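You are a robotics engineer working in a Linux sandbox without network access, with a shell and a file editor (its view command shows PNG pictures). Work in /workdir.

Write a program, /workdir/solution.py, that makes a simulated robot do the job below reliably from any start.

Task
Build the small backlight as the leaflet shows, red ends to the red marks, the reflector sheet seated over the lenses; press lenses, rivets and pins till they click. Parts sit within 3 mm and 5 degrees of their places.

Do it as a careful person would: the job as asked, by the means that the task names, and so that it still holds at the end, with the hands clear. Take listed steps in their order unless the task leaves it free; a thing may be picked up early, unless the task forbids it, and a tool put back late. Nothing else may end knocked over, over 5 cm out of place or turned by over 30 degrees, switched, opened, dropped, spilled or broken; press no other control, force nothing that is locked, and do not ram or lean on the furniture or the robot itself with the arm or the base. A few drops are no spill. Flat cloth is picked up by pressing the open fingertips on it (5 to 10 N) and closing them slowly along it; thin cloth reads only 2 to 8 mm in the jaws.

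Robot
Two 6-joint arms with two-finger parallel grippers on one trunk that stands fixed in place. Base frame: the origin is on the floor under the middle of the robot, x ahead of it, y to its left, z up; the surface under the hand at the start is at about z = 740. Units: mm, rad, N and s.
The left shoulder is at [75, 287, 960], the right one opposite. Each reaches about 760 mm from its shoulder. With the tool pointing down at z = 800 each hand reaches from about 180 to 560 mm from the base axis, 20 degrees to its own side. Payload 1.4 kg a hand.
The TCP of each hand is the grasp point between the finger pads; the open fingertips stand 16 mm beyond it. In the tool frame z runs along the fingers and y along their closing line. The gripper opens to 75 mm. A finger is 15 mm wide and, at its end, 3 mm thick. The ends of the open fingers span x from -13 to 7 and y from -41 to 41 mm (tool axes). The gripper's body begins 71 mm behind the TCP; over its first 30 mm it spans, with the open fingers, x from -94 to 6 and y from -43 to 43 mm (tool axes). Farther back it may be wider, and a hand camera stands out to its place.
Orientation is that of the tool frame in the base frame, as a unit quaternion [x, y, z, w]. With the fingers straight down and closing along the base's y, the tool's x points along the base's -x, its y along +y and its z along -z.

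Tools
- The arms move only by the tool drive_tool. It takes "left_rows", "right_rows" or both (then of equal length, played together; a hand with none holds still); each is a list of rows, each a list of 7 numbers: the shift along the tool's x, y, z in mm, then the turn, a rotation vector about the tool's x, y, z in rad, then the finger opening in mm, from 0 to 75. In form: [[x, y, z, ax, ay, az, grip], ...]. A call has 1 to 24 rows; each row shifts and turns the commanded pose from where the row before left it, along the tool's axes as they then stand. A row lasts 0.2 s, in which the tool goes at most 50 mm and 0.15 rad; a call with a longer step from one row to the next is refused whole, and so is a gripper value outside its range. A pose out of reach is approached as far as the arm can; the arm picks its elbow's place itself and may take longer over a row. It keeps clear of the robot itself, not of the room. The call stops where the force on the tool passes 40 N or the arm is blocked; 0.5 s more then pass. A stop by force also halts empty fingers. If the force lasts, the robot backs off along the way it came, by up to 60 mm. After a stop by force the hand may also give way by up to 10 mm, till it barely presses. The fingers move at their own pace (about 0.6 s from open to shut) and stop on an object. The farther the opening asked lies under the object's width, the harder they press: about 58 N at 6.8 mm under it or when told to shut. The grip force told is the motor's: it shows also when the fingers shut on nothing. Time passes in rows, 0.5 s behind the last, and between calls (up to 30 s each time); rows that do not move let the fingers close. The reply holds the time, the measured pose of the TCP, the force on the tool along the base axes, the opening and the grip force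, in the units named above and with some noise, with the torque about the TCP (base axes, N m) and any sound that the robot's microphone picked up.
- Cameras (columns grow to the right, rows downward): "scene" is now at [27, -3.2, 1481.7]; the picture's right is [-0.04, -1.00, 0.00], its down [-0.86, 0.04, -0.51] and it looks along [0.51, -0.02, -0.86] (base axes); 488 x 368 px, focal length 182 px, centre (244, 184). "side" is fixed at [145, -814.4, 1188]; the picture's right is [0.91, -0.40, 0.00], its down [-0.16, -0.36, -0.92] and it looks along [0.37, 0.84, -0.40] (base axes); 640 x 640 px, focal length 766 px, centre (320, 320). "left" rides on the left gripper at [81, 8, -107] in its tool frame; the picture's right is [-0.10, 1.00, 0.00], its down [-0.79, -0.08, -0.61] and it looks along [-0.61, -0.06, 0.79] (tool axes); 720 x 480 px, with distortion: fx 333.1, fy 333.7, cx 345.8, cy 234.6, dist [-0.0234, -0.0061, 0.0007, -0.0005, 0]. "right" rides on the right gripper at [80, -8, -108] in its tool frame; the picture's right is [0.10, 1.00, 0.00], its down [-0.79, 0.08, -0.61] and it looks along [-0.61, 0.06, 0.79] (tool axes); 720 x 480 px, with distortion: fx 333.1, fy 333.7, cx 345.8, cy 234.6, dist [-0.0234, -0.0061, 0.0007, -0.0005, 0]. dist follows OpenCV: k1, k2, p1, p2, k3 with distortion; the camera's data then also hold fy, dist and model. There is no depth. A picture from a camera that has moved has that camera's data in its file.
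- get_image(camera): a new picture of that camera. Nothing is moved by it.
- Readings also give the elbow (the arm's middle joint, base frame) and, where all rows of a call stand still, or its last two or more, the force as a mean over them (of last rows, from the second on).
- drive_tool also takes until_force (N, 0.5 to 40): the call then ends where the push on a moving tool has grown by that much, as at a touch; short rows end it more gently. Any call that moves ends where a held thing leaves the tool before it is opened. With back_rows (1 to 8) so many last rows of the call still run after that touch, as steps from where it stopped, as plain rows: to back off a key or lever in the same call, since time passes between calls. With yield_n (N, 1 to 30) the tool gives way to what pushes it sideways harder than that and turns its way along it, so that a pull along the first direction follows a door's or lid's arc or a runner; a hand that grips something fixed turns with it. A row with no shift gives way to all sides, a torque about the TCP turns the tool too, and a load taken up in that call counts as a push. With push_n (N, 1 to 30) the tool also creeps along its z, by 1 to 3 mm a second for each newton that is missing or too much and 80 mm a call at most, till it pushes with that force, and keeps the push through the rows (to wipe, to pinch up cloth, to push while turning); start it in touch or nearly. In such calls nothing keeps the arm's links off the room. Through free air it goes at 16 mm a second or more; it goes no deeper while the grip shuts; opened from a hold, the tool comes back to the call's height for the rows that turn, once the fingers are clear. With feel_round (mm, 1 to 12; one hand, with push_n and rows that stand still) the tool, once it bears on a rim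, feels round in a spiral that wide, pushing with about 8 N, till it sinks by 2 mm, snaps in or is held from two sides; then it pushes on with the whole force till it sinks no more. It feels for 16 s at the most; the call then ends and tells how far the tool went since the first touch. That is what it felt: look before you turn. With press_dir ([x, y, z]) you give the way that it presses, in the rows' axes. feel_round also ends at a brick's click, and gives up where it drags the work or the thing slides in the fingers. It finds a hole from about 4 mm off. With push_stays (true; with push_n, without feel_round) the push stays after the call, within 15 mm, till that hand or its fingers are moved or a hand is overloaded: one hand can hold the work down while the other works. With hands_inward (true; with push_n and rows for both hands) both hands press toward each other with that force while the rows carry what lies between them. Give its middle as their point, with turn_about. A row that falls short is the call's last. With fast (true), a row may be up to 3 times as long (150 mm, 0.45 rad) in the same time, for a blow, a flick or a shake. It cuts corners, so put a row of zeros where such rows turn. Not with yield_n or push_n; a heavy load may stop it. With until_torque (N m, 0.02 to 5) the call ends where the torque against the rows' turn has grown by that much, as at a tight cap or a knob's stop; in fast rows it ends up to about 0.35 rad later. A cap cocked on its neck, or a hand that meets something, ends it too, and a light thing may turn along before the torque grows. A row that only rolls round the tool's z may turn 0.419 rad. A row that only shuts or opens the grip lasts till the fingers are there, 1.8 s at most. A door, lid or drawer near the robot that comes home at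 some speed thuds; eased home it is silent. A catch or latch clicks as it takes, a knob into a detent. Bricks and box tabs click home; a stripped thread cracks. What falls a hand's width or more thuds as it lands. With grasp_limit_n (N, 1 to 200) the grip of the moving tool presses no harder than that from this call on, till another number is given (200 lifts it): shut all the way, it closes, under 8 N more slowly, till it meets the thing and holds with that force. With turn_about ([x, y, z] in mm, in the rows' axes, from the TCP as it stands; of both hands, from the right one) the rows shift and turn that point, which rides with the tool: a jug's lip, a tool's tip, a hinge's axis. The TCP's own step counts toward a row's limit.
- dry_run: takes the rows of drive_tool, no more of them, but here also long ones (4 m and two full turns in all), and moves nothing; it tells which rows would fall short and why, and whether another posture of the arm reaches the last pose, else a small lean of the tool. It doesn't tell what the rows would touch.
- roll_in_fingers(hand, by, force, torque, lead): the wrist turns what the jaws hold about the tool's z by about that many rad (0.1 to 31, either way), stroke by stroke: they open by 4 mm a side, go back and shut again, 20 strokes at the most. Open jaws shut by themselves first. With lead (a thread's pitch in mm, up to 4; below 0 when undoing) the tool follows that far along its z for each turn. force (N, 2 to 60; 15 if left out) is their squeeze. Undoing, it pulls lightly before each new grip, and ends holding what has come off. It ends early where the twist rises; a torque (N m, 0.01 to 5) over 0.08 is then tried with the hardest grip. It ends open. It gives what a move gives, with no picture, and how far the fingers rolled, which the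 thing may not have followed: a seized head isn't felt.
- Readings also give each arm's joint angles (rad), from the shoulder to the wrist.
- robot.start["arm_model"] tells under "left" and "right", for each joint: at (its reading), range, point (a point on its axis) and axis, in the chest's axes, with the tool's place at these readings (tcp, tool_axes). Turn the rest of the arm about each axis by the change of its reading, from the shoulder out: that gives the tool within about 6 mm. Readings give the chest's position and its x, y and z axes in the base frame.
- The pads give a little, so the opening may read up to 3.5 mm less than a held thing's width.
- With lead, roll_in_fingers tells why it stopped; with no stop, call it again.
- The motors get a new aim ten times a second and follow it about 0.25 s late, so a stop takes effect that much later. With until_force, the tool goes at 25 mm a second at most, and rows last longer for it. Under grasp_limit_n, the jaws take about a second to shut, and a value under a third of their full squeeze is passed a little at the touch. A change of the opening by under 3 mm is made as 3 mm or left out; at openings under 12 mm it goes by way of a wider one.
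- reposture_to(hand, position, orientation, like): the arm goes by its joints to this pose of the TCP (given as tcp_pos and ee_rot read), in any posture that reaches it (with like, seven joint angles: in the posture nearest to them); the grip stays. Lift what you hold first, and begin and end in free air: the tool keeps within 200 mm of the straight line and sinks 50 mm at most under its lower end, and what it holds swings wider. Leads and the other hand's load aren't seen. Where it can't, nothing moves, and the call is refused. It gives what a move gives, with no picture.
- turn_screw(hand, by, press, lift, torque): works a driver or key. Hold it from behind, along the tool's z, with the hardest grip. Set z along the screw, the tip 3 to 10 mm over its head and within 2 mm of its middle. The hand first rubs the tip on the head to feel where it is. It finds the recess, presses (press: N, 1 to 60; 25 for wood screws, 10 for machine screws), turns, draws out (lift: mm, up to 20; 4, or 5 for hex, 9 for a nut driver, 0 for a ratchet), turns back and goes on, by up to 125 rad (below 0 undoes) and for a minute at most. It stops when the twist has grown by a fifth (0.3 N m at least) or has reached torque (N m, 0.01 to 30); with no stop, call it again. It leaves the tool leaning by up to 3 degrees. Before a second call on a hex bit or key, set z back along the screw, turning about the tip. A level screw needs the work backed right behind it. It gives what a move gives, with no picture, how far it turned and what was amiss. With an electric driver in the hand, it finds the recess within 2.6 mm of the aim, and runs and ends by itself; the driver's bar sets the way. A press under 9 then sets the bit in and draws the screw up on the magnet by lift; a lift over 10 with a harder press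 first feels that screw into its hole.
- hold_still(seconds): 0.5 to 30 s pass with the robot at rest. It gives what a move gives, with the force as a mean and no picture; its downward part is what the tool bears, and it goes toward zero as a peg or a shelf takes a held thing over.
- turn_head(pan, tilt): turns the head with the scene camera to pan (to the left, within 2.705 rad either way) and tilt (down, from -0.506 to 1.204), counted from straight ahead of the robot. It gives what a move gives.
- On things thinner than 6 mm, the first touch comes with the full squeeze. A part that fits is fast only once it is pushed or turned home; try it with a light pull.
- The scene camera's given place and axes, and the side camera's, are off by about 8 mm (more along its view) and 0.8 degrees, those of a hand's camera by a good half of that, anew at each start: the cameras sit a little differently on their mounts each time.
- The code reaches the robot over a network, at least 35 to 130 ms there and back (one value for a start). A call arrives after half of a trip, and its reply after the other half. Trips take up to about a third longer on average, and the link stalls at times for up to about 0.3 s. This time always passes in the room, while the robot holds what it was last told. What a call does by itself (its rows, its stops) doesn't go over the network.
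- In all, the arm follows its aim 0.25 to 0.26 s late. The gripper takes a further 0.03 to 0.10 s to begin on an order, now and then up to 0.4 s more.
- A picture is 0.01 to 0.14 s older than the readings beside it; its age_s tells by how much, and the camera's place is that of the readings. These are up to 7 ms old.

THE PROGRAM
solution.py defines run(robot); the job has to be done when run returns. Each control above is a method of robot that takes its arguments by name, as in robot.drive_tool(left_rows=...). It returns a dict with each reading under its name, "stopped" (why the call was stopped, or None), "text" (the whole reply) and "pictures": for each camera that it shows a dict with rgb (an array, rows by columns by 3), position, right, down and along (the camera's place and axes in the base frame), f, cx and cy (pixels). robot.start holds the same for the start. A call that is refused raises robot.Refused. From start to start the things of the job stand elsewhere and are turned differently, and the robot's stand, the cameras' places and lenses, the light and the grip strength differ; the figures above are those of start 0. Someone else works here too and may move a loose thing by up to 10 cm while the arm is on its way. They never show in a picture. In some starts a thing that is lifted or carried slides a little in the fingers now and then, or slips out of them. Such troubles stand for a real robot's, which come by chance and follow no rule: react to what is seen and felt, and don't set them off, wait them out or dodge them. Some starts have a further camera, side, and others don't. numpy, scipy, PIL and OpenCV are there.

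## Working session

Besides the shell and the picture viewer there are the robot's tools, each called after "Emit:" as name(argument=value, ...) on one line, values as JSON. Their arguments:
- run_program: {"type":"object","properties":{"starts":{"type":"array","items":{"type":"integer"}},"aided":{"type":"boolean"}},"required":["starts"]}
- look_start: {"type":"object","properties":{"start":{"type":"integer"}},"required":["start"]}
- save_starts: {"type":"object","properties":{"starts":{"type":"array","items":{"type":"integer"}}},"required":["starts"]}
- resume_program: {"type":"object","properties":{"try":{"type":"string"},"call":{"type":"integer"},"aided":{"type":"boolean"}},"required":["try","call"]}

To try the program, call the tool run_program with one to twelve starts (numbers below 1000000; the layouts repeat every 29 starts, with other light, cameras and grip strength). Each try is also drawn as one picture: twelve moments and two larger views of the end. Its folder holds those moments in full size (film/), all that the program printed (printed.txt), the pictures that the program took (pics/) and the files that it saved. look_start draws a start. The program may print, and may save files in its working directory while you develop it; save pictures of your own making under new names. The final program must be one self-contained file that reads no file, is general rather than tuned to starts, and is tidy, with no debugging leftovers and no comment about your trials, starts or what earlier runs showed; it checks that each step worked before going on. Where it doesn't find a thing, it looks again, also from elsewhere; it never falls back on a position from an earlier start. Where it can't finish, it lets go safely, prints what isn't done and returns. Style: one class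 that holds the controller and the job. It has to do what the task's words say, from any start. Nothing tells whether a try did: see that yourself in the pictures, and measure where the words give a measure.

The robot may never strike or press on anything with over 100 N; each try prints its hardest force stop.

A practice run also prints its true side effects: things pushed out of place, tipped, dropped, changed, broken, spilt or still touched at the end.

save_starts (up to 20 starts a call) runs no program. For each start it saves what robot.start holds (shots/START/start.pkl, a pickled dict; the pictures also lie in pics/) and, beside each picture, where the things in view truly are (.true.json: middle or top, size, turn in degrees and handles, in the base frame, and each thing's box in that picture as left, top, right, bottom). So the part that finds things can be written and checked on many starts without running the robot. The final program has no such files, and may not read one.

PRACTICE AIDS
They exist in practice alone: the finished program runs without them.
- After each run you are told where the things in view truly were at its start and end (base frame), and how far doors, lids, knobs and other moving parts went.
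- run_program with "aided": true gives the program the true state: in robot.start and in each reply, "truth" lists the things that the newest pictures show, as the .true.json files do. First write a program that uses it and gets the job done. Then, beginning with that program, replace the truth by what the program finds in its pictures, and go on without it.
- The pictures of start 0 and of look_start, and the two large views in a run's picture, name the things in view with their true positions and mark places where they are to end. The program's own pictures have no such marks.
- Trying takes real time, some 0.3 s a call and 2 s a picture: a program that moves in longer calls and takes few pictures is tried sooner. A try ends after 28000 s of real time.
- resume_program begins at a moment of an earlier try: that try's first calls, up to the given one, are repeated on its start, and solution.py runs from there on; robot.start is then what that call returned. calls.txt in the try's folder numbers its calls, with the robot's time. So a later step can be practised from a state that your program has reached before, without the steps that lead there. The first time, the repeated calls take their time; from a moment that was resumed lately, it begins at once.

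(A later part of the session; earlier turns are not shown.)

```bash
cd /workdir && cat src/30_vision.py src/35_parts.py src/40_motion.py
```

```text
    # ---------------------------------------------------------------- vision

    def photo(self, hand):
        view = optics_of(self.robot.get_image(camera=hand)["pictures"][hand])
        view.hand, view.joints, view.opening = hand, self.arms[hand].joints, self.arms[hand].width
        view.free = self.free_pixels(view)
        self.turn_to(view)
        return view

    @staticmethod
    def project(view, points, camera=None):
        local = apply(inverse(view.camera if camera is None else camera), points)
        flat = local[..., :2] / np.maximum(local[..., 2:], 1e-3)
        x, y = flat[..., 0], flat[..., 1]
        square = np.minimum(x * x + y * y, 2.5)
        k1, k2, p1, p2, k3 = view.distortion
        radial = 1 + square * (k1 + square * (k2 + square * k3))
        near = square < 2.5
        bent = np.stack([x * radial + near * (2 * p1 * x * y + p2 * (square + 2 * x * x)),
                         y * radial + near * (2 * p2 * x * y + p1 * (square + 2 * y * y))], -1)
        return np.clip(bent * view.focal + view.centre, -5000, 5000)

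    @staticmethod
    def point_at(view, pixels, height):
        """Where the rays of these pixels meet a level plane."""
        flat = ((np.asarray(pixels, float) - view.centre) / view.focal).reshape(-1, 1, 2)
        flat = cv2.undistortPoints(flat, np.eye(3), view.distortion)[:, 0]
        rays = np.c_[flat, np.ones(len(flat))] @ view.camera[:3, :3].T
        origin = view.camera[:3, 3]
        return origin + rays * ((height - origin[2]) / np.minimum(rays[:, 2], -1e-3))[:, None]

    @staticmethod
    def sample(image, pixels):
        pixels = np.asarray(pixels, np.float32)
        grid = pixels if pixels.ndim == 3 else pixels[None]
        values = cv2.remap(image, grid[..., 0], grid[..., 1], cv2.INTER_LINEAR)
        return values if pixels.ndim == 3 else values[0]

    def free_pixels(self, view):
        """1 where the picture isn't covered by the gripper, else 0."""
        mount = self.arms[view.hand].mount
        hulls = [(hull + [0, view.opening / 2, 0]) * [1, side, 1] for hull in FINGER_HULLS for side in (1, -1)]
        hulls.append(np.array(list(itertools.product((6, -60), (-50, 0, 50), (-57, -100)))))
        free = np.ones(view.rgb.shape[:2], np.uint8)
        for hull in hulls:
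            cv2.fillConvexPoly(free, cv2.convexHull(self.project(view, hull, mount).round().astype(np.int32)), 0)
        return cv2.erode(free, np.ones((3, 3))).astype(np.float32)

    def steps_across(self, image, pixels, normals, reach):
        """Offsets along each normal, and how fast the image's value grows there."""
        offsets = np.arange(-reach - 2, reach + 2.1, 0.5)
        line = pixels[:, None] + offsets[:, None] * normals[:, None]
        along = normals[:, None, ::-1] * [0.7, -0.7]
        profile = sum(self.sample(image, line + side * along) for side in (-1, 0, 1)) / 3
        return offsets[3:-3], 2 * ndimage.gaussian_filter1d(profile, 1.6, axis=1, order=1)[:, 3:-3]

    @staticmethod
    def nearest_peaks(offsets, values):
        """For each row, the offset and height of its strongest peak, near ones preferred."""
        before, here, after = values[:, :-2], values[:, 1:-1], values[:, 2:]
        merit = here * np.exp(-0.5 * (offsets[1:-1] / offsets[-1]) ** 2) * (here > before) * (here >= after)
        at = np.arange(len(values)), merit.argmax(1)
        bend = np.minimum(before[at] - 2 * here[at] + after[at], -1e-6)
        fine = np.clip(0.25 * (before[at] - after[at]) / bend, -0.25, 0.25)
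        return offsets[1:-1][at[1]] + fine, np.where(merit[at] > 0, here[at], 0)

    def finger_outline(self, view, mount):
        points, ahead = [], []
        for side in (1, -1):
            corners = (FINGER + [0, view.opening / 2, 0]) * [1, side, 1]
            for a, b, start, end, count in FINGER_EDGES[:5 if view.opening > 40 else 3]:
                edge = corners[b] - corners[a]
                points.append(corners[a] + np.linspace(start, end, count)[:, None] * edge)
                ahead.append(points[-1] + 0.01 * side * edge)
        pixels = self.project(view, np.vstack(points), mount)
        along = self.project(view, np.vstack(ahead), mount) - pixels
        return pixels, along[:, ::-1] * [1, -1] / length(along)[:, None]

    def calibrate_mount(self, views):
        """Finds how the camera sits on the hand from the fingers' outline; tells whether it fits."""
        arm = self.arms[views[0].hand]
        shades = [np.log(view.rgb[..., 1] + 10) for view in views]
        gradients = [np.dstack([ndimage.gaussian_filter(shade, 3, order=order) for order in ((0, 1), (1, 0))])
                     for shade in shades]

        def mount(values):
            return arm.mount @ shift(*values[:3]) @ turn(*values[3:6])

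        grid = np.array(list(itertools.product(np.arange(-20, 20.1, 1), repeat=2)))
        trials = []
        for depth in np.arange(-24, 24.1, 2):
            merit = 0
            for view, gradient in zip(views, gradients):
                at = np.array([0, 0, depth, 0, 0, 0])
                normals = self.finger_outline(view, mount(at))[1]
                pixels, jacobian = slopes(lambda v: self.finger_outline(view, mount(v))[0].ravel(), at)
                moved = (pixels + grid @ jacobian[:, :2].T).reshape(len(grid), -1, 2)
                merit = merit + np.tanh(12 * (self.sample(gradient, moved) * normals).sum(-1)).sum(1)
            trials.append((merit.max(), *grid[merit.argmax()], depth))
        values = np.r_[max(trials)[1:], 0, 0, 0, 0]
        prior = 0.3 / np.array([10, 10, 10, 0.4 * DEG, 0.4 * DEG, 0.4 * DEG, 0.3])
        for reach in (5, 4, 3, 2, 2, 2):
            rows, gaps = [], []
            for view in views:
                pixels, normals = self.finger_outline(view, mount(values))
                found, strength = self.nearest_peaks(*self.steps_across(view.rgb[..., 1], pixels, normals, reach))
                jacobian = slopes(lambda v: (self.finger_outline(view, mount(v))[0] * normals).sum(1) + v[6], values)[1]
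                rows.append(jacobian[strength > 5])
                gaps.append(found[strength > 5] - values[6])
            rows, gaps = np.vstack(rows), np.concatenate(gaps)
            weighted = rows.T / (1 + (gaps / (0.08 * reach ** 2)) ** 2)
            values = values + np.linalg.solve(weighted @ rows + np.diag(prior ** 2),
                                              weighted @ gaps - prior ** 2 * values)
        if np.sum(np.abs(gaps) < 0.6) < 25 * len(views):
            return False
        arm.mount = mount(values)
        for view in views:
            view.free = self.free_pixels(view)
        return True

    def find_discs(self, view, pose, mark, reach):
        """Pixels of the discs that look like this mark within `reach` of its place."""
        x, y, z, radius, look = mark
        middle = apply(pose, [x, y, z])
        sight = view.camera[:3, 3] - middle
        grain = length(sight) / view.focal[0]
        facing = sight @ pose[:3, 2] / length(sight)
        if facing < 0.3 or radius * facing < 1.1 * grain:
            return []
        step = radius / 6
        rim = radius + {DARK: max(1.4, 0.35 * radius), BRIGHT: 1.2, YELLOW: 2.0}[look]
        half = int(np.ceil(rim / step))
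        span = np.arange(-half - int(reach / step) - 2, half + int(reach / step) + 3) * step
        plane = np.stack(np.broadcast_arrays(x + span[None], y + span[:, None], z), -1)
        pixels = self.project(view, apply(pose, plane))
        colour = self.sample(view.rgb, pixels)
        shade = colour.mean(2)
        patch = {DARK: -shade, BRIGHT: shade, YELLOW: colour[..., :2].mean(2) - colour[..., 2]}[look]
        distance = np.hypot(*np.mgrid[-half:half + 1, -half:half + 1]) * step
        window = (distance <= rim).astype(np.float32) / np.sum(distance <= rim)
        disc = 0.5 - 0.5 * np.tanh((distance - radius) / (1.1 * grain))
        disc = (disc - np.sum(disc * window)).astype(np.float32)
        power = np.sum(disc * disc * window)

        def mean(image, kernel=window):
            return cv2.matchTemplate(image, kernel.astype(np.float32), cv2.TM_CCORR)

        contrast = mean(patch, disc * window) / power
        match = contrast * np.sqrt(power / np.maximum(mean(patch * patch) - mean(patch) ** 2, 1))
        good = ((match > 0.72) & (contrast > 0.16 * mean(shade)) & (match == ndimage.maximum_filter(match, 5))
                & (mean(self.sample(view.free, pixels)) > 0.98))
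        found = []
        for row, column in sorted(np.argwhere(good[1:-1, 1:-1]) + 1, key=lambda at: -match[tuple(at)])[:6]:
            lines = match[row, column - 1:column + 2], match[row - 1:row + 2, column]
            fine = [0.5 * (a - c) / min(a - 2 * b + c, -1e-9) for a, b, c in lines]
            found.append(self.project(view, apply(pose, plane[row + half, column + half] + np.r_[fine, 0] * step)))
        return found

    def match_marks(self, view, pose, marks, expected, covariance):
        """The marks that are seen, as {number: pixel}, given where they are expected and how surely."""
        spread = np.sqrt(np.diag(covariance).reshape(-1, 2).max(1))
        grain = length(apply(pose, marks[:, :3]) - view.camera[:3, 3]) / view.focal[0]
        size = np.array(view.free.shape[::-1])
        inside = np.all(np.abs(expected.reshape(-1, 2) - size / 2) < size / 2 + np.minimum(spread, 40)[:, None], 1)
        candidates = [self.find_discs(view, pose, mark, np.clip(4 * s * g, 2.5, 60)) if seen else []
                      for mark, s, g, seen in zip(marks, spread, grain, inside)]
        noise = np.repeat(0.5 + 0.03 * np.minimum(spread, 60), 2)
        return self.associate(expected, covariance + np.diag(noise ** 2), candidates)

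    def track_marks(self, view, thing, least):
        """Looks for a large thing's marks and learns from them; tells whether enough were there."""
        marks = self.open_marks(thing)
        if len(marks) < least:
            return False
        seen = self.match_marks(view, self.pose_of(thing), marks, *self.forecast(view, thing, marks[:, :3]))
        if len(seen) < least:
            return False
        marks = marks[list(seen)]
        self.absorb(view, thing, marks[:, :3], list(seen.values()), np.where(marks[:, 4] == DARK, 0.25, 0.5))
        return True

    def open_marks(self, thing):
        marks = MARKS[thing.kind]
        if thing.kind == "strip" and thing.seat is not None:
            marks = marks[marks[:, 4] == YELLOW]
        for part in self.all_of(*PROFILES):
            if part.parent is thing:
                marks = marks[length(marks[:, :2] - part.rest[:2, 3]) > 8]
        return marks

    # ------------------------------------------------- seeing the round parts

    def outline(self, view, kind, pose):
        """Points along a round part's outline in this view (in its axes), and its outward normals there."""
        angles = np.arange(28) * 2 * np.pi / 28
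        rings = np.array([np.c_[r * np.cos(angles), r * np.sin(angles), z + 0 * angles] for r, z in PROFILES[kind]])
        pixels = self.project(view, apply(pose, rings))
        pieces = []
        for k in range(len(rings) - 1):
            solid, flat = np.vstack(rings[k:k + 2]), np.vstack(pixels[k:k + 2])
            hull = cv2.convexHull(flat.astype(np.float32), returnPoints=False)[:, 0]
            hull = np.r_[hull, hull[0]]
            sides = np.diff(flat[hull], axis=0)
            normals = sides[:, ::-1] * [1, -1] / np.maximum(length(sides), 1e-6)[:, None]
            way = np.r_[0, np.cumsum(length(sides))]
            stops = np.arange(0.5, way[-1], max(1.0, np.ptp(pixels, axis=(0, 1)).sum() / 45))
            pieces.append(Record(points=np.array([np.interp(stops, way, c) for c in solid[hull].T]).T,
                                 normals=normals[np.searchsorted(way, stops) - 1],
                                 walls=normals, limits=(normals * flat[hull[:-1]]).sum(1)))
        points = np.vstack([piece.points for piece in pieces])
        flat = self.project(view, apply(pose, points))
        shown = np.all([(flat @ piece.walls.T - piece.limits).max(1) > -0.15 for piece in pieces], 0)
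        shown &= ~np.any(np.tril((length(flat[:, None] - flat) < 0.7) & shown, -1), 1)
        return points[shown], np.vstack([piece.normals for piece in pieces])[shown]

    @staticmethod
    def edge_tensor(view):
        """For each pixel, how clear an edge it lies on, as a vector at twice the edge's angle."""
        if view.edges is None:
            shade = cv2.GaussianBlur(np.log(view.rgb + 25), (0, 0), 0.9)
            across, down = (cv2.Sobel(shade, -1, *order, scale=1 / 8) for order in ((1, 0), (0, 1)))
            tensor = np.dstack([(across * across - down * down).sum(2), 2 * (across * down).sum(2)])
            size = length(tensor) + 1e-9
            view.edges = tensor * (view.free * np.tanh(np.sqrt(size) / 0.12) / size)[..., None]
        return view.edges

    def search_outline(self, view, kind, pose, reach):
        """The shift in the picture (up to `reach` pixels) at which the outline fits best, and how well (0 to 1)."""
        points, normals = self.outline(view, kind, pose)
        pixels = self.project(view, apply(pose, points))
        span = np.arange(-int(reach), int(reach) + 1)
        shifts = np.stack(np.meshgrid(span, span), -1).reshape(-1, 2)
        doubled = np.c_[normals[:, 0] ** 2 - normals[:, 1] ** 2, 2 * normals.prod(1)]
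        moved = shifts[:, None] + pixels
        shown = np.maximum(self.sample(view.free, moved).sum(1), 0.7 * len(points))
        merit = (self.sample(self.edge_tensor(view), moved) * doubled).sum((1, 2)) / shown
        return shifts[merit.argmax()], merit.max()

    def fit_outline(self, view, kind, pose, reach):
        """The points of an outline that lie on edges near its expected place, and their share of it."""
        points, normals = self.outline(view, kind, pose)
        pixels = self.project(view, apply(pose, points)) + self.search_outline(view, kind, pose, reach)[0]
        shade = np.sqrt(view.rgb + 4)
        for tolerance in (1.0, 0.5):
            offsets, steps = self.steps_across(shade, pixels, normals, 2)
            gaps, strength = self.nearest_peaks(offsets, length(steps))
            found = pixels + gaps[:, None] * normals
            shown = np.minimum(self.sample(view.free, pixels + normals), self.sample(view.free, pixels - normals)) > 0.9
            weights = shown * np.minimum(strength / 0.5, 1) ** 2 / (1 + (gaps / tolerance) ** 2)
            rows = np.c_[normals, np.ones(len(normals))]
            step = np.linalg.solve(rows.T * weights @ rows + np.diag([0.1, 0.1, 2]), rows.T * weights @ gaps)
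            pixels = pixels + step[:2]
        fitting = shown & (strength > 0.15) & (np.abs(gaps - rows @ step) < 0.8)
        return Record(points=points[fitting], pixels=found[fitting], normals=normals[fitting],
                      share=fitting.sum() / max(shown.sum(), 0.4 * len(shown)))

    def track_outline(self, view, thing):
        """Looks for a round part where it is expected and learns from it; tells whether it is there."""
        spread = np.sqrt(np.diag(self.forecast(view, thing, [MIDDLE[thing.kind] * UP])[1]).max())
        fit = self.fit_outline(view, thing.kind, self.pose_of(thing), np.clip(4 * spread, 5, 30))
        if fit.share > 0.6:
            self.absorb(view, thing, fit.points, fit.pixels, 0.2 * np.sqrt(len(fit.points)), fit.normals)
        return fit.share > 0.6

    # ---------------------------------------------------------------- motion

    def drive(self, hand, poses, still=2, **options):
        """Sends the commanded pose along `poses`."""
        arm = self.arms[hand]
        path = [arm.command]
        for pose in poses:
            start = path[-1]
            way, twist = pose[:3, 3] - start[:3, 3], turn_of(inverse(start) @ pose)
            count = int(max(length(way) / 48, length(twist) / 0.147)) + 1
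            path += [shift(*(way * k / count)) @ start @ turn(*(twist * k / count)) for k in range(1, count + 1)]
        path += [path[-1]] * still
        for first in range(0, len(path) - 1, 24):
            part = path[first:first + 25]
            steps = [inverse(a) @ b for a, b in zip(part, part[1:])]
            rows = [[float(v) for v in (*step[:3, 3], *turn_of(step), arm.grip)] for step in steps]
            self.read(self.robot.drive_tool(**{hand + "_rows": rows}, **options))
            arm.command = part[-1]
            self.clicked |= "snap" in str(self.reading.get("heard"))
            if self.reading["stopped"]:
                arm.command, arm.landings = self.forward(hand, arm.joints), 0
                raise Setback(self.reading["stopped"])

    def note_landing(self, hand):
        """The arm lands a little off its command, differently each time; this learns the mean of that."""
        arm = self.arms[hand]
        arm.landings += 1
        miss = inverse(arm.command) @ self.forward(hand, arm.joints)
        share = 1 / min(arm.landings, 3)
        arm.command = arm.command @ shift(*share * miss[:3, 3]) @ turn(*share * turn_of(miss))

    def set_grip(self, hand, opening, force=None):
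        self.arms[hand].grip = float(opening)
        self.drive(hand, [], still=1, **({"grasp_limit_n": force} if force else {}))

    def sweep(self, hand, start, end):
        """Postures from one to another, a row apart."""
        probe = [self.forward(hand, q) for q in np.linspace(start, end, 7)]
        rows = max(max(length(b[:3, 3] - a[:3, 3]) / 45, length(turn_of(inverse(a) @ b)) / 0.14)
                   for a, b in zip(probe, probe[1:]))
        return list(np.linspace(start, end, int(6 * rows) + 2)[1:])

    def raised(self, hand, joints, heights, floor):
        """This posture, lifted by the shoulder till hand and load clear everything."""
        arm = self.arms[hand]
        balls = self.hand_balls(hand, arm.grip)
        if arm.held:
            balls = np.vstack([balls, np.pad(apply(self.local_pose(arm.held), self.body(arm.held.kind)), ((0, 0), (0, 1)))])
        for _ in range(8):
            pose = self.tool_pose(hand, joints)
            lowest = (apply(pose, balls[:, :3])[:, 2] - balls[:, 3]).min()
            lack = max(8 - self.clearance(heights, pose, balls), floor - lowest)
            if lack < 0.5:
                break
            angle = min(lack, 40) / length((pose[:3, 3] - SHOULDER[hand])[:2])
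            joints = joints - np.array([0, angle, 0, 0, 0, 0])
        return joints

    def travel(self, hand, joints):
        """Goes to a posture over the tops of all things."""
        heights = ndimage.maximum_filter(self.height_map(), 9)
        start, end = self.arms[hand].joints, self.raised(hand, joints, heights, 0)
        way = [self.raised(hand, q, heights, TABLE + CRUISE) for q in [start] + self.sweep(hand, start, end)[:-1]]
        skip = int(np.abs(way[0] - start).max() < 0.01)
        self.drive(hand, [self.forward(hand, q) for q in way[skip:] + [end]])
        self.arms[hand].landings = 0
        self.note_landing(hand)

    def posture_for(self, hand, pose):
        joints = self.joints_for(hand, pose)
        if np.isnan(joints).any():
            raise Setback(f"out of the {hand} arm's reach")
        return joints

    def move(self, hand, pose, still=2):
        """Commands the tool straight to a pose nearby."""
        self.drive(hand, [self.forward(hand, self.posture_for(hand, pose))], still)

    def go(self, hand, pose, tolerance=(0.5, 0.5, 0.5), tries=1):
        """Moves through free air, and again as long as the fingertips land too far from their place."""
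        for attempt in range(tries):
            miss = apply(self.tool_pose(hand), FINGERTIPS) - apply(pose, FINGERTIPS)
            if length(miss / tolerance) < 0.85 + 0.15 * attempt:
                break
            self.move(hand, pose)
            self.note_landing(hand)

    def rise(self, hand, by):
        """Lifts the tool straight up, as far as the arm allows."""
        poses = np.array([shift(z=z) for z in np.linspace(by, 0, 8)]) @ self.tool_pose(hand)
        self.go(hand, poses[np.argmin(np.isnan(self.joints_for(hand, poses)[:, 0]))])

    def hover(self, hand, tool, above):
        """Travels to above a tool pose, high enough for the camera to look down on the spot."""
        camera = (tool @ self.arms[hand].mount)[2, 3] - apply(tool, FINGERTIPS)[2]
        poses = np.array([shift(z=z) for z in np.linspace(max(above, 95 - camera), above, 5)]) @ tool
        self.make_room_for(hand)
        self.travel(hand, self.posture_for(hand, poses[np.argmin(np.isnan(self.joints_for(hand, poses)[:, 0]))]))

    def take_posture(self, hand, outward, reach, height, lean):
        """Goes to a pose that is given from the shoulder, with angles in degrees."""
        heading = outward * DEG * np.sign(SHOULDER[hand][1])
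        place = SHOULDER[hand][:2] + reach * np.array([np.cos(heading), np.sin(heading)])
        joints = self.backward(hand, shift(*place, height) @ pointing_down(heading, lean * DEG))
        if np.abs(joints - self.arms[hand].joints).max() > 0.1:
            self.travel(hand, joints)

    def make_room_for(self, hand):
        for other in HANDS:
            if other != hand:
                self.take_posture(other, *PARKED)

    def aim_at(self, point, distance, hands=HANDS, twist=0, lean=0):
        """Brings a hand's camera to where it sees a point clear of the fingers; tells which hand."""
        heights, offers = np.maximum(ndimage.maximum_filter(self.height_map(), 15) + 15, TABLE + CRUISE), []
        ways = np.array(list(itertools.product(range(-60, 61, 15), range(-20, 51, 5))))
        for hand in hands:
            arm = self.arms[hand]
            heading = np.arctan2(*(point - SHOULDER[hand])[1::-1])
            sight = shift(*-apply(arm.mount, distance * np.array([0, -0.28, 0.96])))
            tools = np.array([shift(*point) @ pointing_down(heading + a, b) @ sight for a, b in ways * DEG])
            costs = self.efforts(hand, tools, arm.grip, heights) + (length(ways - [twist, lean]) / 20) ** 2
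            offers.append((costs.min(), hand, tools[costs.argmin()]))
        cost, hand, tool = min(offers)
        if np.isinf(cost):
            if distance > 400:
                raise Setback("no hand can look there")
            return self.aim_at(point, distance + 50, hands, twist, lean)
        self.make_room_for(hand)
        self.travel(hand, self.joints_for(hand, tool))
        return hand
```

```bash
cd /workdir && cat src/45_plan.py src/50_find.py
```

```text
    # -------------------------------------------------------------- planning

    def body(self, kind):
        """Points on the surface of a thing, in its own axes."""
        if kind in PROFILES:
            return np.array([(r * np.cos(a), r * np.sin(a), z) for r, z in PROFILES[kind] for a in np.arange(8) * 45 * DEG])
        grid = np.array(list(itertools.product(np.linspace(-1, 1, 13), np.linspace(-1, 1, 7)))) * HALF_SIZE[kind]
        top = self.relief(kind, *grid.T)
        return np.vstack([np.c_[grid, top], np.c_[grid, top - top.min()]])

    @staticmethod
    def relief(kind, x, y):
        """The height of a large thing's top, in its own axes."""
        wall = np.maximum(np.abs(x) - 141, np.abs(y) - 66) * 0.82
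        if kind == "board":
            bars = (np.abs(np.abs(x) - 85) < 7) & (y > 11)
            posts = np.any([np.hypot(x - a, y - b) < 8 for a, b, _ in LENS_POSTS], 0)
            return BOARD_TOP + 10 * bars + 9 * posts
        return {"pan": np.clip(PAN_FLOOR + wall, PAN_FLOOR + 3 * (np.abs(np.abs(y) - 32) > 20), PAN_RIM),
                "sheet": np.clip(wall, 0, 27), "strip": np.full(x.shape, 3.0)}[kind]

    def height_map(self, without=()):
        heights = self.fixtures.copy()
        for thing in self.things:
            if thing.hand or any(thing is other for other in without):
                continue
            pose = self.pose_of(thing)
            reach = int((30 if thing.kind in PROFILES else 220) / MAP_CELL)
            middle = np.clip((pose[:2, 3] - MAP_CORNER) // MAP_CELL, reach, np.array(MAP_SHAPE) - reach).astype(int)
            window = tuple(slice(m - reach, m + reach) for m in middle)
            cells = MAP_CELLS[window]
            if thing.kind in PROFILES:
                slant = length(pose[:2, 2])
                axis = apply(pose, PROFILES[thing.kind][:, 1:] * UP)
                top = np.max([(length(cells - point[:2]) < radius + 2.5 + 3 * slant) * (point[2] + radius * slant)
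                              for point, radius in zip(axis, PROFILES[thing.kind][:, 0])], 0)
            else:
                local = (cells - pose[:2, 3]) @ pose[:2, :2]
                top = (np.all(np.abs(local) < np.add(HALF_SIZE[thing.kind], 2), -1)
                       * (pose[2, 3] + self.relief(thing.kind, local[..., 0], local[..., 1])))
            heights[window] = np.maximum(heights[window], top)
        return heights

    @staticmethod
    def on_map(grid, points):
        cells = np.clip((points[..., :2] - MAP_CORNER) / MAP_CELL, 0, np.array(MAP_SHAPE) - 1).astype(int)
        return grid[cells[..., 0], cells[..., 1]]

    def hand_balls(self, hand, opening):
        finger = FINGER_BALLS + [0, opening / 2, 0, 0]
        camera = np.c_[apply(self.arms[hand].mount, CAMERA_BALLS[:, :3]), CAMERA_BALLS[:, 3]]
        return np.vstack([finger, finger * [1, -1, 1, 1], HAND_BALLS, camera])

    def clearance(self, heights, poses, balls):
        points = apply(poses, balls[:, :3])
        return (points[..., 2] - balls[:, 3] - self.on_map(heights, points)).min(-1)

    @staticmethod
    def side_grasp(lean, low, roll=0, ahead=None):
        """The tool round a part that stands on its origin, the fingers' lowest corner at height `low`."""
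        corner = np.array([5.0 if lean >= 0 else -6.1, 0, 16])
        if ahead is None:
            ahead = -corner[0] * max(1 - abs(lean) / (45 if lean >= 0 else 30), -0.3)
        return (shift(ahead, 0, low + 2.5) @ turn(x=roll * DEG) @ shift(z=-2.5)
                @ pointing_down(0, lean * DEG) @ shift(*-corner))

    def grasps(self, part):
        """Ways to hold a part: the tool in the part's axes, a price, and whether the part can be fitted so."""
        low = HANDLING[part.kind].low
        if part.kind == "strip":
            ways = [(shift(x) @ turn(z=heading) @ self.side_grasp(lean, height),
                     (lean / 40) ** 2 + abs(x) / 50 + 4 * (height > 0), True)
                    for x in (-60, -15, 15, 60) for heading in (0, np.pi) for lean in range(-25, 51, 5)
                    for height in (low, 0.2)]
        elif part.kind == "sheet":
            walls = [shift(x, -99, 27) @ turn(z=np.pi / 2) for x in (-80, -40, 0, 40, 80)] + [shift(-174, 0, 27)]
            ways = [(wall @ pointing_down(0, 50.6 * DEG) @ turn(z=side * np.pi / 2) @ shift(z=SHEET_BITE)
                     @ turn(y=swing * DEG) @ shift(z=-16), (swing / 30) ** 2 + length(wall[:2, 3]) / 40, True)
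                    for wall in walls for side in (-1, 1) for swing in range(-30, 46, 15)]
        else:
            ways = [(self.side_grasp(lean, low), ((lean - 8) / 30) ** 2, True) for lean in range(-28, 57, 4)]
        if part.kind in ("rivet", "pin") and self.is_upright(part):
            ways += [(self.side_grasp(lean, low, roll), 4 + abs(roll) / 10, False)
                     for lean in range(48, 81, 4) for roll in (-40, -30, -20, -10, 10, 20, 30, 40)]
        elif part.kind in ("rivet", "pin"):
            ways += [(self.side_grasp(lean, 10, ahead=-2.5 * np.sign(lean) * (lean < 0)), 3, True)
                     for lean in (-42, -40, -38, -36, 54, 56, 58, 60)]
            ways += [(shift(z=MIDDLE[part.kind]) @ pointing_down(0, lean * DEG) @ shift(z=-13.5), 2, False)
                     for lean in range(60, 311, 10)]
        if part.hand:
            ways.append((inverse(self.local_pose(part)), 0, not part.badly_held))
        return Record(**dict(zip(("poses", "prices", "final"), map(np.array, zip(*ways)))))

    def is_upright(self, part):
        return self.pose_of(part)[2, 2] > 0.9

    @staticmethod
    def symmetries(kind):
        count = {"strip": 1, "sheet": 2}.get(kind, 36)
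        return np.array([turn(z=2 * np.pi * k / count) for k in range(count)])

    def efforts(self, hand, tools, opening, heights):
        """How awkward each of these tool poses is; infinite if out of reach or in collision."""
        joints = self.joints_for(hand, tools)
        able = ~np.isnan(joints[..., 0] + self.joints_for(hand, shift(z=40) @ tools)[..., 0])
        joints = joints[able]
        balls = self.hand_balls(hand, opening)
        room = self.clearance(heights, tools[able], balls[balls[:, 3] >= 2])
        tight = np.minimum(joints - JOINT_LOW - [0, 0, 0.1, 0, 0, 0], JOINT_HIGH - joints)
        effort = (np.sum(np.exp(-tight / [0.1, 0.1, 0.2, 0.1, 0.1, 0.1]), 1) * 6 + 4 * np.exp(-np.abs(room) / 4)
                  + 0.3 * joints[:, 5] ** 2)
        clear = (self.clearance(heights, tools[able], balls) > -0.1) & (tight.min(1) > 0.03)
        efforts = np.full(able.shape, np.inf)
        efforts[able] = np.where(clear, effort, np.inf)
        return efforts

    def rate(self, stop, kind, grasps, heights):
        """Adds to a stop, for each hand and grasp, the best turn of the part about its axis and the cost."""
        turns, way = self.symmetries(kind), HANDLING[kind]
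        tools = shift(z=stop.drop) @ self.pose_of(stop.parent) @ stop.pose @ turns[:, None] @ grasps.poses
        efforts = np.array([self.efforts(hand, tools, way.loose if stop.seat else way.around, heights)
                            for hand in HANDS])
        stop.turns, stop.costs = turns[efforts.argmin(1)], efforts.min(1) + grasps.prices / 2
        if stop.seat:
            stop.costs[:, ~grasps.final] = np.inf
        return stop

    def plan(self, part, seat, relays=True):
        """The next carry that brings a part to a seat, if need be by way of resting places."""
        heights, grasps = self.height_map(without=[part]), self.grasps(part)
        here = self.rate(Record(parent=None, pose=self.pose_of(part), seat=None, drop=0), part.kind, grasps, heights)
        if part.hand:
            here.costs[:], here.turns[:] = np.inf, np.eye(4)
            here.costs[HANDS.index(part.hand), -1] = 0
        stops = [self.rate(self.stop_at_seat(part.kind, seat), part.kind, grasps, heights)]
        if relays and (here.costs + stops[0].costs).min() > RELAY_COST + 3:
            stops += [self.rate(Record(parent=None, pose=pose, seat=None, drop=2.5 * (part.kind in MARKS)),
                                part.kind, grasps, heights) for pose in self.resting_places(part, heights)]
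        costs = np.array([stop.costs for stop in stops])
        onward = np.where(np.arange(len(stops)) == 0, 0, 1000.0 if part.hand else np.inf)[:, None, None]
        for _ in range(3):
            relayed = (costs + (costs + onward).min(0)).min((1, 2), keepdims=True) + RELAY_COST
            onward = np.minimum(onward, relayed)
        total = here.costs + costs + onward
        stop, hand, grasp = np.unravel_index(total.argmin(), total.shape)
        return Record(part=part, cost=total.min(), hand=HANDS[hand], stop=stops[stop],
                      grasp=here.turns[hand, grasp] @ grasps.poses[grasp],
                      end=stops[stop].pose @ stops[stop].turns[hand, grasp] @ inverse(here.turns[hand, grasp]))

    def stop_at_seat(self, kind, seat):
        parent, pose = self.pan, shift(*seat)
        if kind == "lens":
            parent = next(strip for strip in self.all_of("strip") if strip.seat and strip.seat[1] == seat[1])
            pose = shift(*np.subtract(seat, parent.seat))
        return Record(parent=parent, pose=pose, seat=seat, drop=HANDLING[kind].drop)

    def footprint(self, thing, margin=0):
        pose = self.pose_of(thing)
        return np.all(np.abs((MAP_CELLS - pose[:2, 3]) @ pose[:2, :2]) < np.add(HALF_SIZE[thing.kind], margin), -1)

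    @staticmethod
    def spread_out(usable, apart):
        """Usable points of the map within easy reach, at least so far apart."""
        reach = np.min([length(MAP_CELLS - SHOULDER[hand][:2]) for hand in HANDS], 0)
        points, chosen = MAP_CELLS[usable & (reach > 220) & (reach < 600)], []
        while len(points):
            chosen.append(points[length(points - [330, 0]).argmin()])
            points = points[length(points - chosen[-1]) > apart]
        return chosen

    def resting_places(self, part, heights):
        """Poses in which a part can be put down for a while."""
        ground = ndimage.minimum_filter(self.table, 31) & ~self.footprint(self.pan)
        if part.kind in MARKS:
            poses = []
            for heading in np.arange(0, 180, 30) * DEG:
                offsets = np.moveaxis(np.mgrid[-110:111, -110:111], 0, -1) * MAP_CELL @ turn(z=heading)[:2, :2]
                shape = np.all(np.abs(offsets) < np.add(HALF_SIZE[part.kind], 12), -1).astype(np.float32)
                blocked = cv2.filter2D((~self.table | (heights > TABLE)).astype(np.float32), -1, shape)
                poses += [shift(*point, TABLE) @ turn(z=heading + flip) for point in self.spread_out(blocked < 0.5, 80)[:5]
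                          for flip in (0, np.pi)[:3 - len(self.symmetries(part.kind))]]
            return poses
        for sheet in self.all_of("sheet"):
            ground &= ~self.footprint(sheet)
        level = ndimage.maximum_filter(heights, 27) - ndimage.minimum_filter(heights, 11) < 0.5
        feet = [shift(*point, self.on_map(heights, point)) for point in self.spread_out(ground & level, 55)[:40]]
        if self.is_upright(part):
            return feet
        roomy = ground & (ndimage.maximum_filter(heights, 41) < TABLE + 0.5)
        return feet + [shift(*point, TABLE + 7) @ turn(z=heading * DEG) @ turn(y=np.pi / 2) @ shift(z=-MIDDLE[part.kind])
                       for point in self.spread_out(roomy, 130)[:5] for heading in range(0, 360, 45)]

    # ----------------------------------------------- finding the large things

    def top_view(self, view, image, height):
        """An image of a view drawn on the map, as if all in it lay at this height."""
        return self.sample(image, self.project(view, np.dstack([MAP_CELLS, np.full(MAP_SHAPE, height)])))

    @staticmethod
    def materials(view):
        """For each material, an image that is 1 where the picture has its colour."""
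        red, green, blue = np.moveaxis(np.log(cv2.GaussianBlur(view.rgb, (0, 0), 0.7) + 10), -1, 0)
        table = (green - red > 0.1) & (green - blue > 0.08)
        light = green - (np.median(green[table]) if table.mean() > 0.01 else 4.8)
        plain = (np.abs(red - blue - 0.06) < 0.25) & ~table
        found = {"table": table, "white": plain & (light > 0.45), "grey": plain & (light <= 0.45),
                 "black": plain & (light < -0.25), "pale": plain & (light > 0.1),
                 "wood": (red - green > 0.05) & (green - blue > 0.22),
                 "red": np.clip(5 * (red - green - np.abs(green - blue) - 0.12), 0, 1)}
        return {name: mask.astype(np.float32) for name, mask in found.items()}

    def cover(self, view, things, margin):
        """1 where the picture shows one of these things or is within `margin` pixels of one."""
        covered = np.zeros(view.rgb.shape[:2], np.float32)
        for thing in things:
            points = apply(self.pose_of(thing), self.body(thing.kind))
            points = points[apply(inverse(view.camera), points)[:, 2] > 20]
            if len(points):
                cv2.fillConvexPoly(covered, cv2.convexHull(self.project(view, points).round().astype(np.int32)), 1)
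        return ndimage.maximum_filter(covered, 2 * margin + 1)

    def overview(self):
        """The head's picture of the table, with both arms out of the way."""
        self.make_room_for(None)
        view = optics_of(self.robot.get_image(camera="scene")["pictures"]["scene"])
        view.camera = self.head_error @ view.camera
        green = ndimage.binary_opening(self.top_view(view, self.materials(view)["table"], TABLE) > 0.5, iterations=8)
        if not green.any():
            raise Setback("the table is not in sight")
        hull = cv2.convexHull(np.argwhere(green)[:, ::-1].astype(np.int32))
        self.table = cv2.fillConvexPoly(np.zeros(MAP_SHAPE, np.uint8), hull, 1) > 0
        return view

    def map_fixtures(self, view):
        """Whatever else hides the table, as the leaflet does, is taken to stand tall."""
        explained = self.materials(view)["table"] + self.cover(view, self.things, 4)
        hidden = ndimage.binary_opening(self.table & (self.top_view(view, explained, TABLE) < 0.5), np.ones((25, 25)))
        rise = np.minimum(3 * MAP_CELL * ndimage.distance_transform_edt(hidden), 280)
        self.fixtures = np.where(MAP_CELLS[..., 0] < STAND_EDGE, STAND_TOP, TABLE + rise).astype(np.float32)

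    def locate(self, view, kind):
        """Rough poses that a large thing may have in the overview, the likeliest first; its red end is at -x."""
        material, height, gaps = LOOKS[kind]
        materials = self.materials(view)
        fill, red = (self.top_view(view, materials[name], TABLE + height) for name in (material, "red"))
        fill = ndimage.uniform_filter(ndimage.grey_closing(np.maximum(fill, red), gaps), 3)[::2, ::2]
        offsets = np.moveaxis(np.mgrid[-58:59, -58:59], 0, -1) * 2 * MAP_CELL
        headings, merits = np.arange(0, 180, 2) * DEG, []
        for heading in headings:
            outside = (np.abs(offsets @ turn(z=heading)[:2, :2]) - HALF_SIZE[kind]).max(-1)
            inner, ring = outside < 0, (outside >= 0) & (outside < 16)
            merits.append(cv2.filter2D(fill, -1, inner / inner.sum() - ring / ring.sum()) * self.table[::2, ::2])
        merits, poses = np.array(merits), []
        while merits.max() > 0.35 and len(poses) < 3:
            k, row, column = np.unravel_index(merits.argmax(), merits.shape)
            pose = shift(*MAP_CELLS[2 * row, 2 * column], TABLE) @ turn(z=headings[k])
            local = (MAP_CELLS - pose[:2, 3]) @ pose[:2, :2]
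            near = np.all(np.abs(local) < np.add(HALF_SIZE[kind], 8), -1)
            poses.append(pose @ turn(z=np.pi * (np.sum(red * near * local[..., 0]) > 0)))
            merits[:, near[::2, ::2]] = 0
        return poses

    # ------------------------------------------------ finding the round parts

    @staticmethod
    def postures(kind):
        """The ways in which a round part can rest on level ground, with its middle over the origin."""
        tilts = {"lens": (), "pin": (90,), "rivet": (55, 90)}[kind]
        turns = [np.eye(4)] + [turn(z=a * DEG) @ turn(y=tilt * DEG) for tilt in tilts for a in range(0, 360, 15)]
        poses = [way @ shift(z=-MIDDLE[kind]) for way in turns + [turn(y=np.pi)] * (kind == "rivet")]
        section = np.insert(PROFILES[kind], 1, 0, axis=1)
        return [shift(z=-apply(pose, section)[:, 2].min()) @ pose for pose in poses]

    def blobs(self, view, allowed):
        """The small spots that stand out from their ground: pixel, and whether it is black."""
        materials = self.materials(view)
        layers = np.dstack([view.free * allowed, materials["black"], materials["pale"]])
        allowed, black, pale = np.moveaxis(cv2.blur(self.top_view(view, layers, TABLE + 12), (4, 4)), -1, 0)
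        colour = self.top_view(view, view.rgb, TABLE + 12).astype(np.uint8)
        contrast = np.log(colour + np.float32(10)) - np.log(cv2.medianBlur(colour, 23) + np.float32(10))
        contrast = cv2.GaussianBlur(contrast[..., 1:].mean(2), (0, 0), 2)
        down, mixed, across = (ndimage.gaussian_filter(contrast, 1.5, order=(2 - k, k)) for k in range(3))
        round_one = down * across - mixed ** 2 > 0.12 * (down + across) ** 2
        merit = np.abs(contrast) * round_one * (allowed > 0.9) * (np.maximum(black * (contrast < 0), pale) > 0.5)
        cells = np.argwhere((merit > 0.13) & (merit == ndimage.maximum_filter(merit, 9)) & self.table)
        return [(self.project(view, np.r_[MAP_CELLS[row, column], TABLE + 12]), black[row, column] > 0.5)
                for row, column in cells]

    def point_on(self, view, pixel, heights, above):
        """Where a pixel's ray comes down to `above` the ground, and how high the ground is there."""
        levels = np.arange(TABLE + PAN_RIM, TABLE - 0.5, -1)
        points = self.point_at(view, np.tile(pixel, (len(levels), 1)), levels + above)
        first = np.argmax(self.on_map(heights, points) >= levels - 0.5)
        return np.r_[points[first, :2], levels[first]]

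    def best_posture(self, views, kinds, foot):
        """Which part in which posture looks most like what stands at a point of the ground."""
        offers = []
        for kind in kinds:
            for number, posture in enumerate(self.postures(kind)):
                pose = shift(*foot) @ posture
                fits = [self.search_outline(view, kind, pose, 9 * view.focal[0] / length(foot - view.camera[:3, 3]))
                        for view in views]
                middle = apply(pose, MIDDLE[kind] * UP)
                seen = self.point_at(views[0], self.project(views[0], middle) + fits[0][0], middle[2])[0]
                offers.append(Record(kind=kind, pose=shift(*seen - middle) @ pose, number=number,
                                     merit=np.mean([merit for _, merit in fits]) + 0.06 * (number == 0)))
        return max(offers, key=lambda offer: offer.merit)
```

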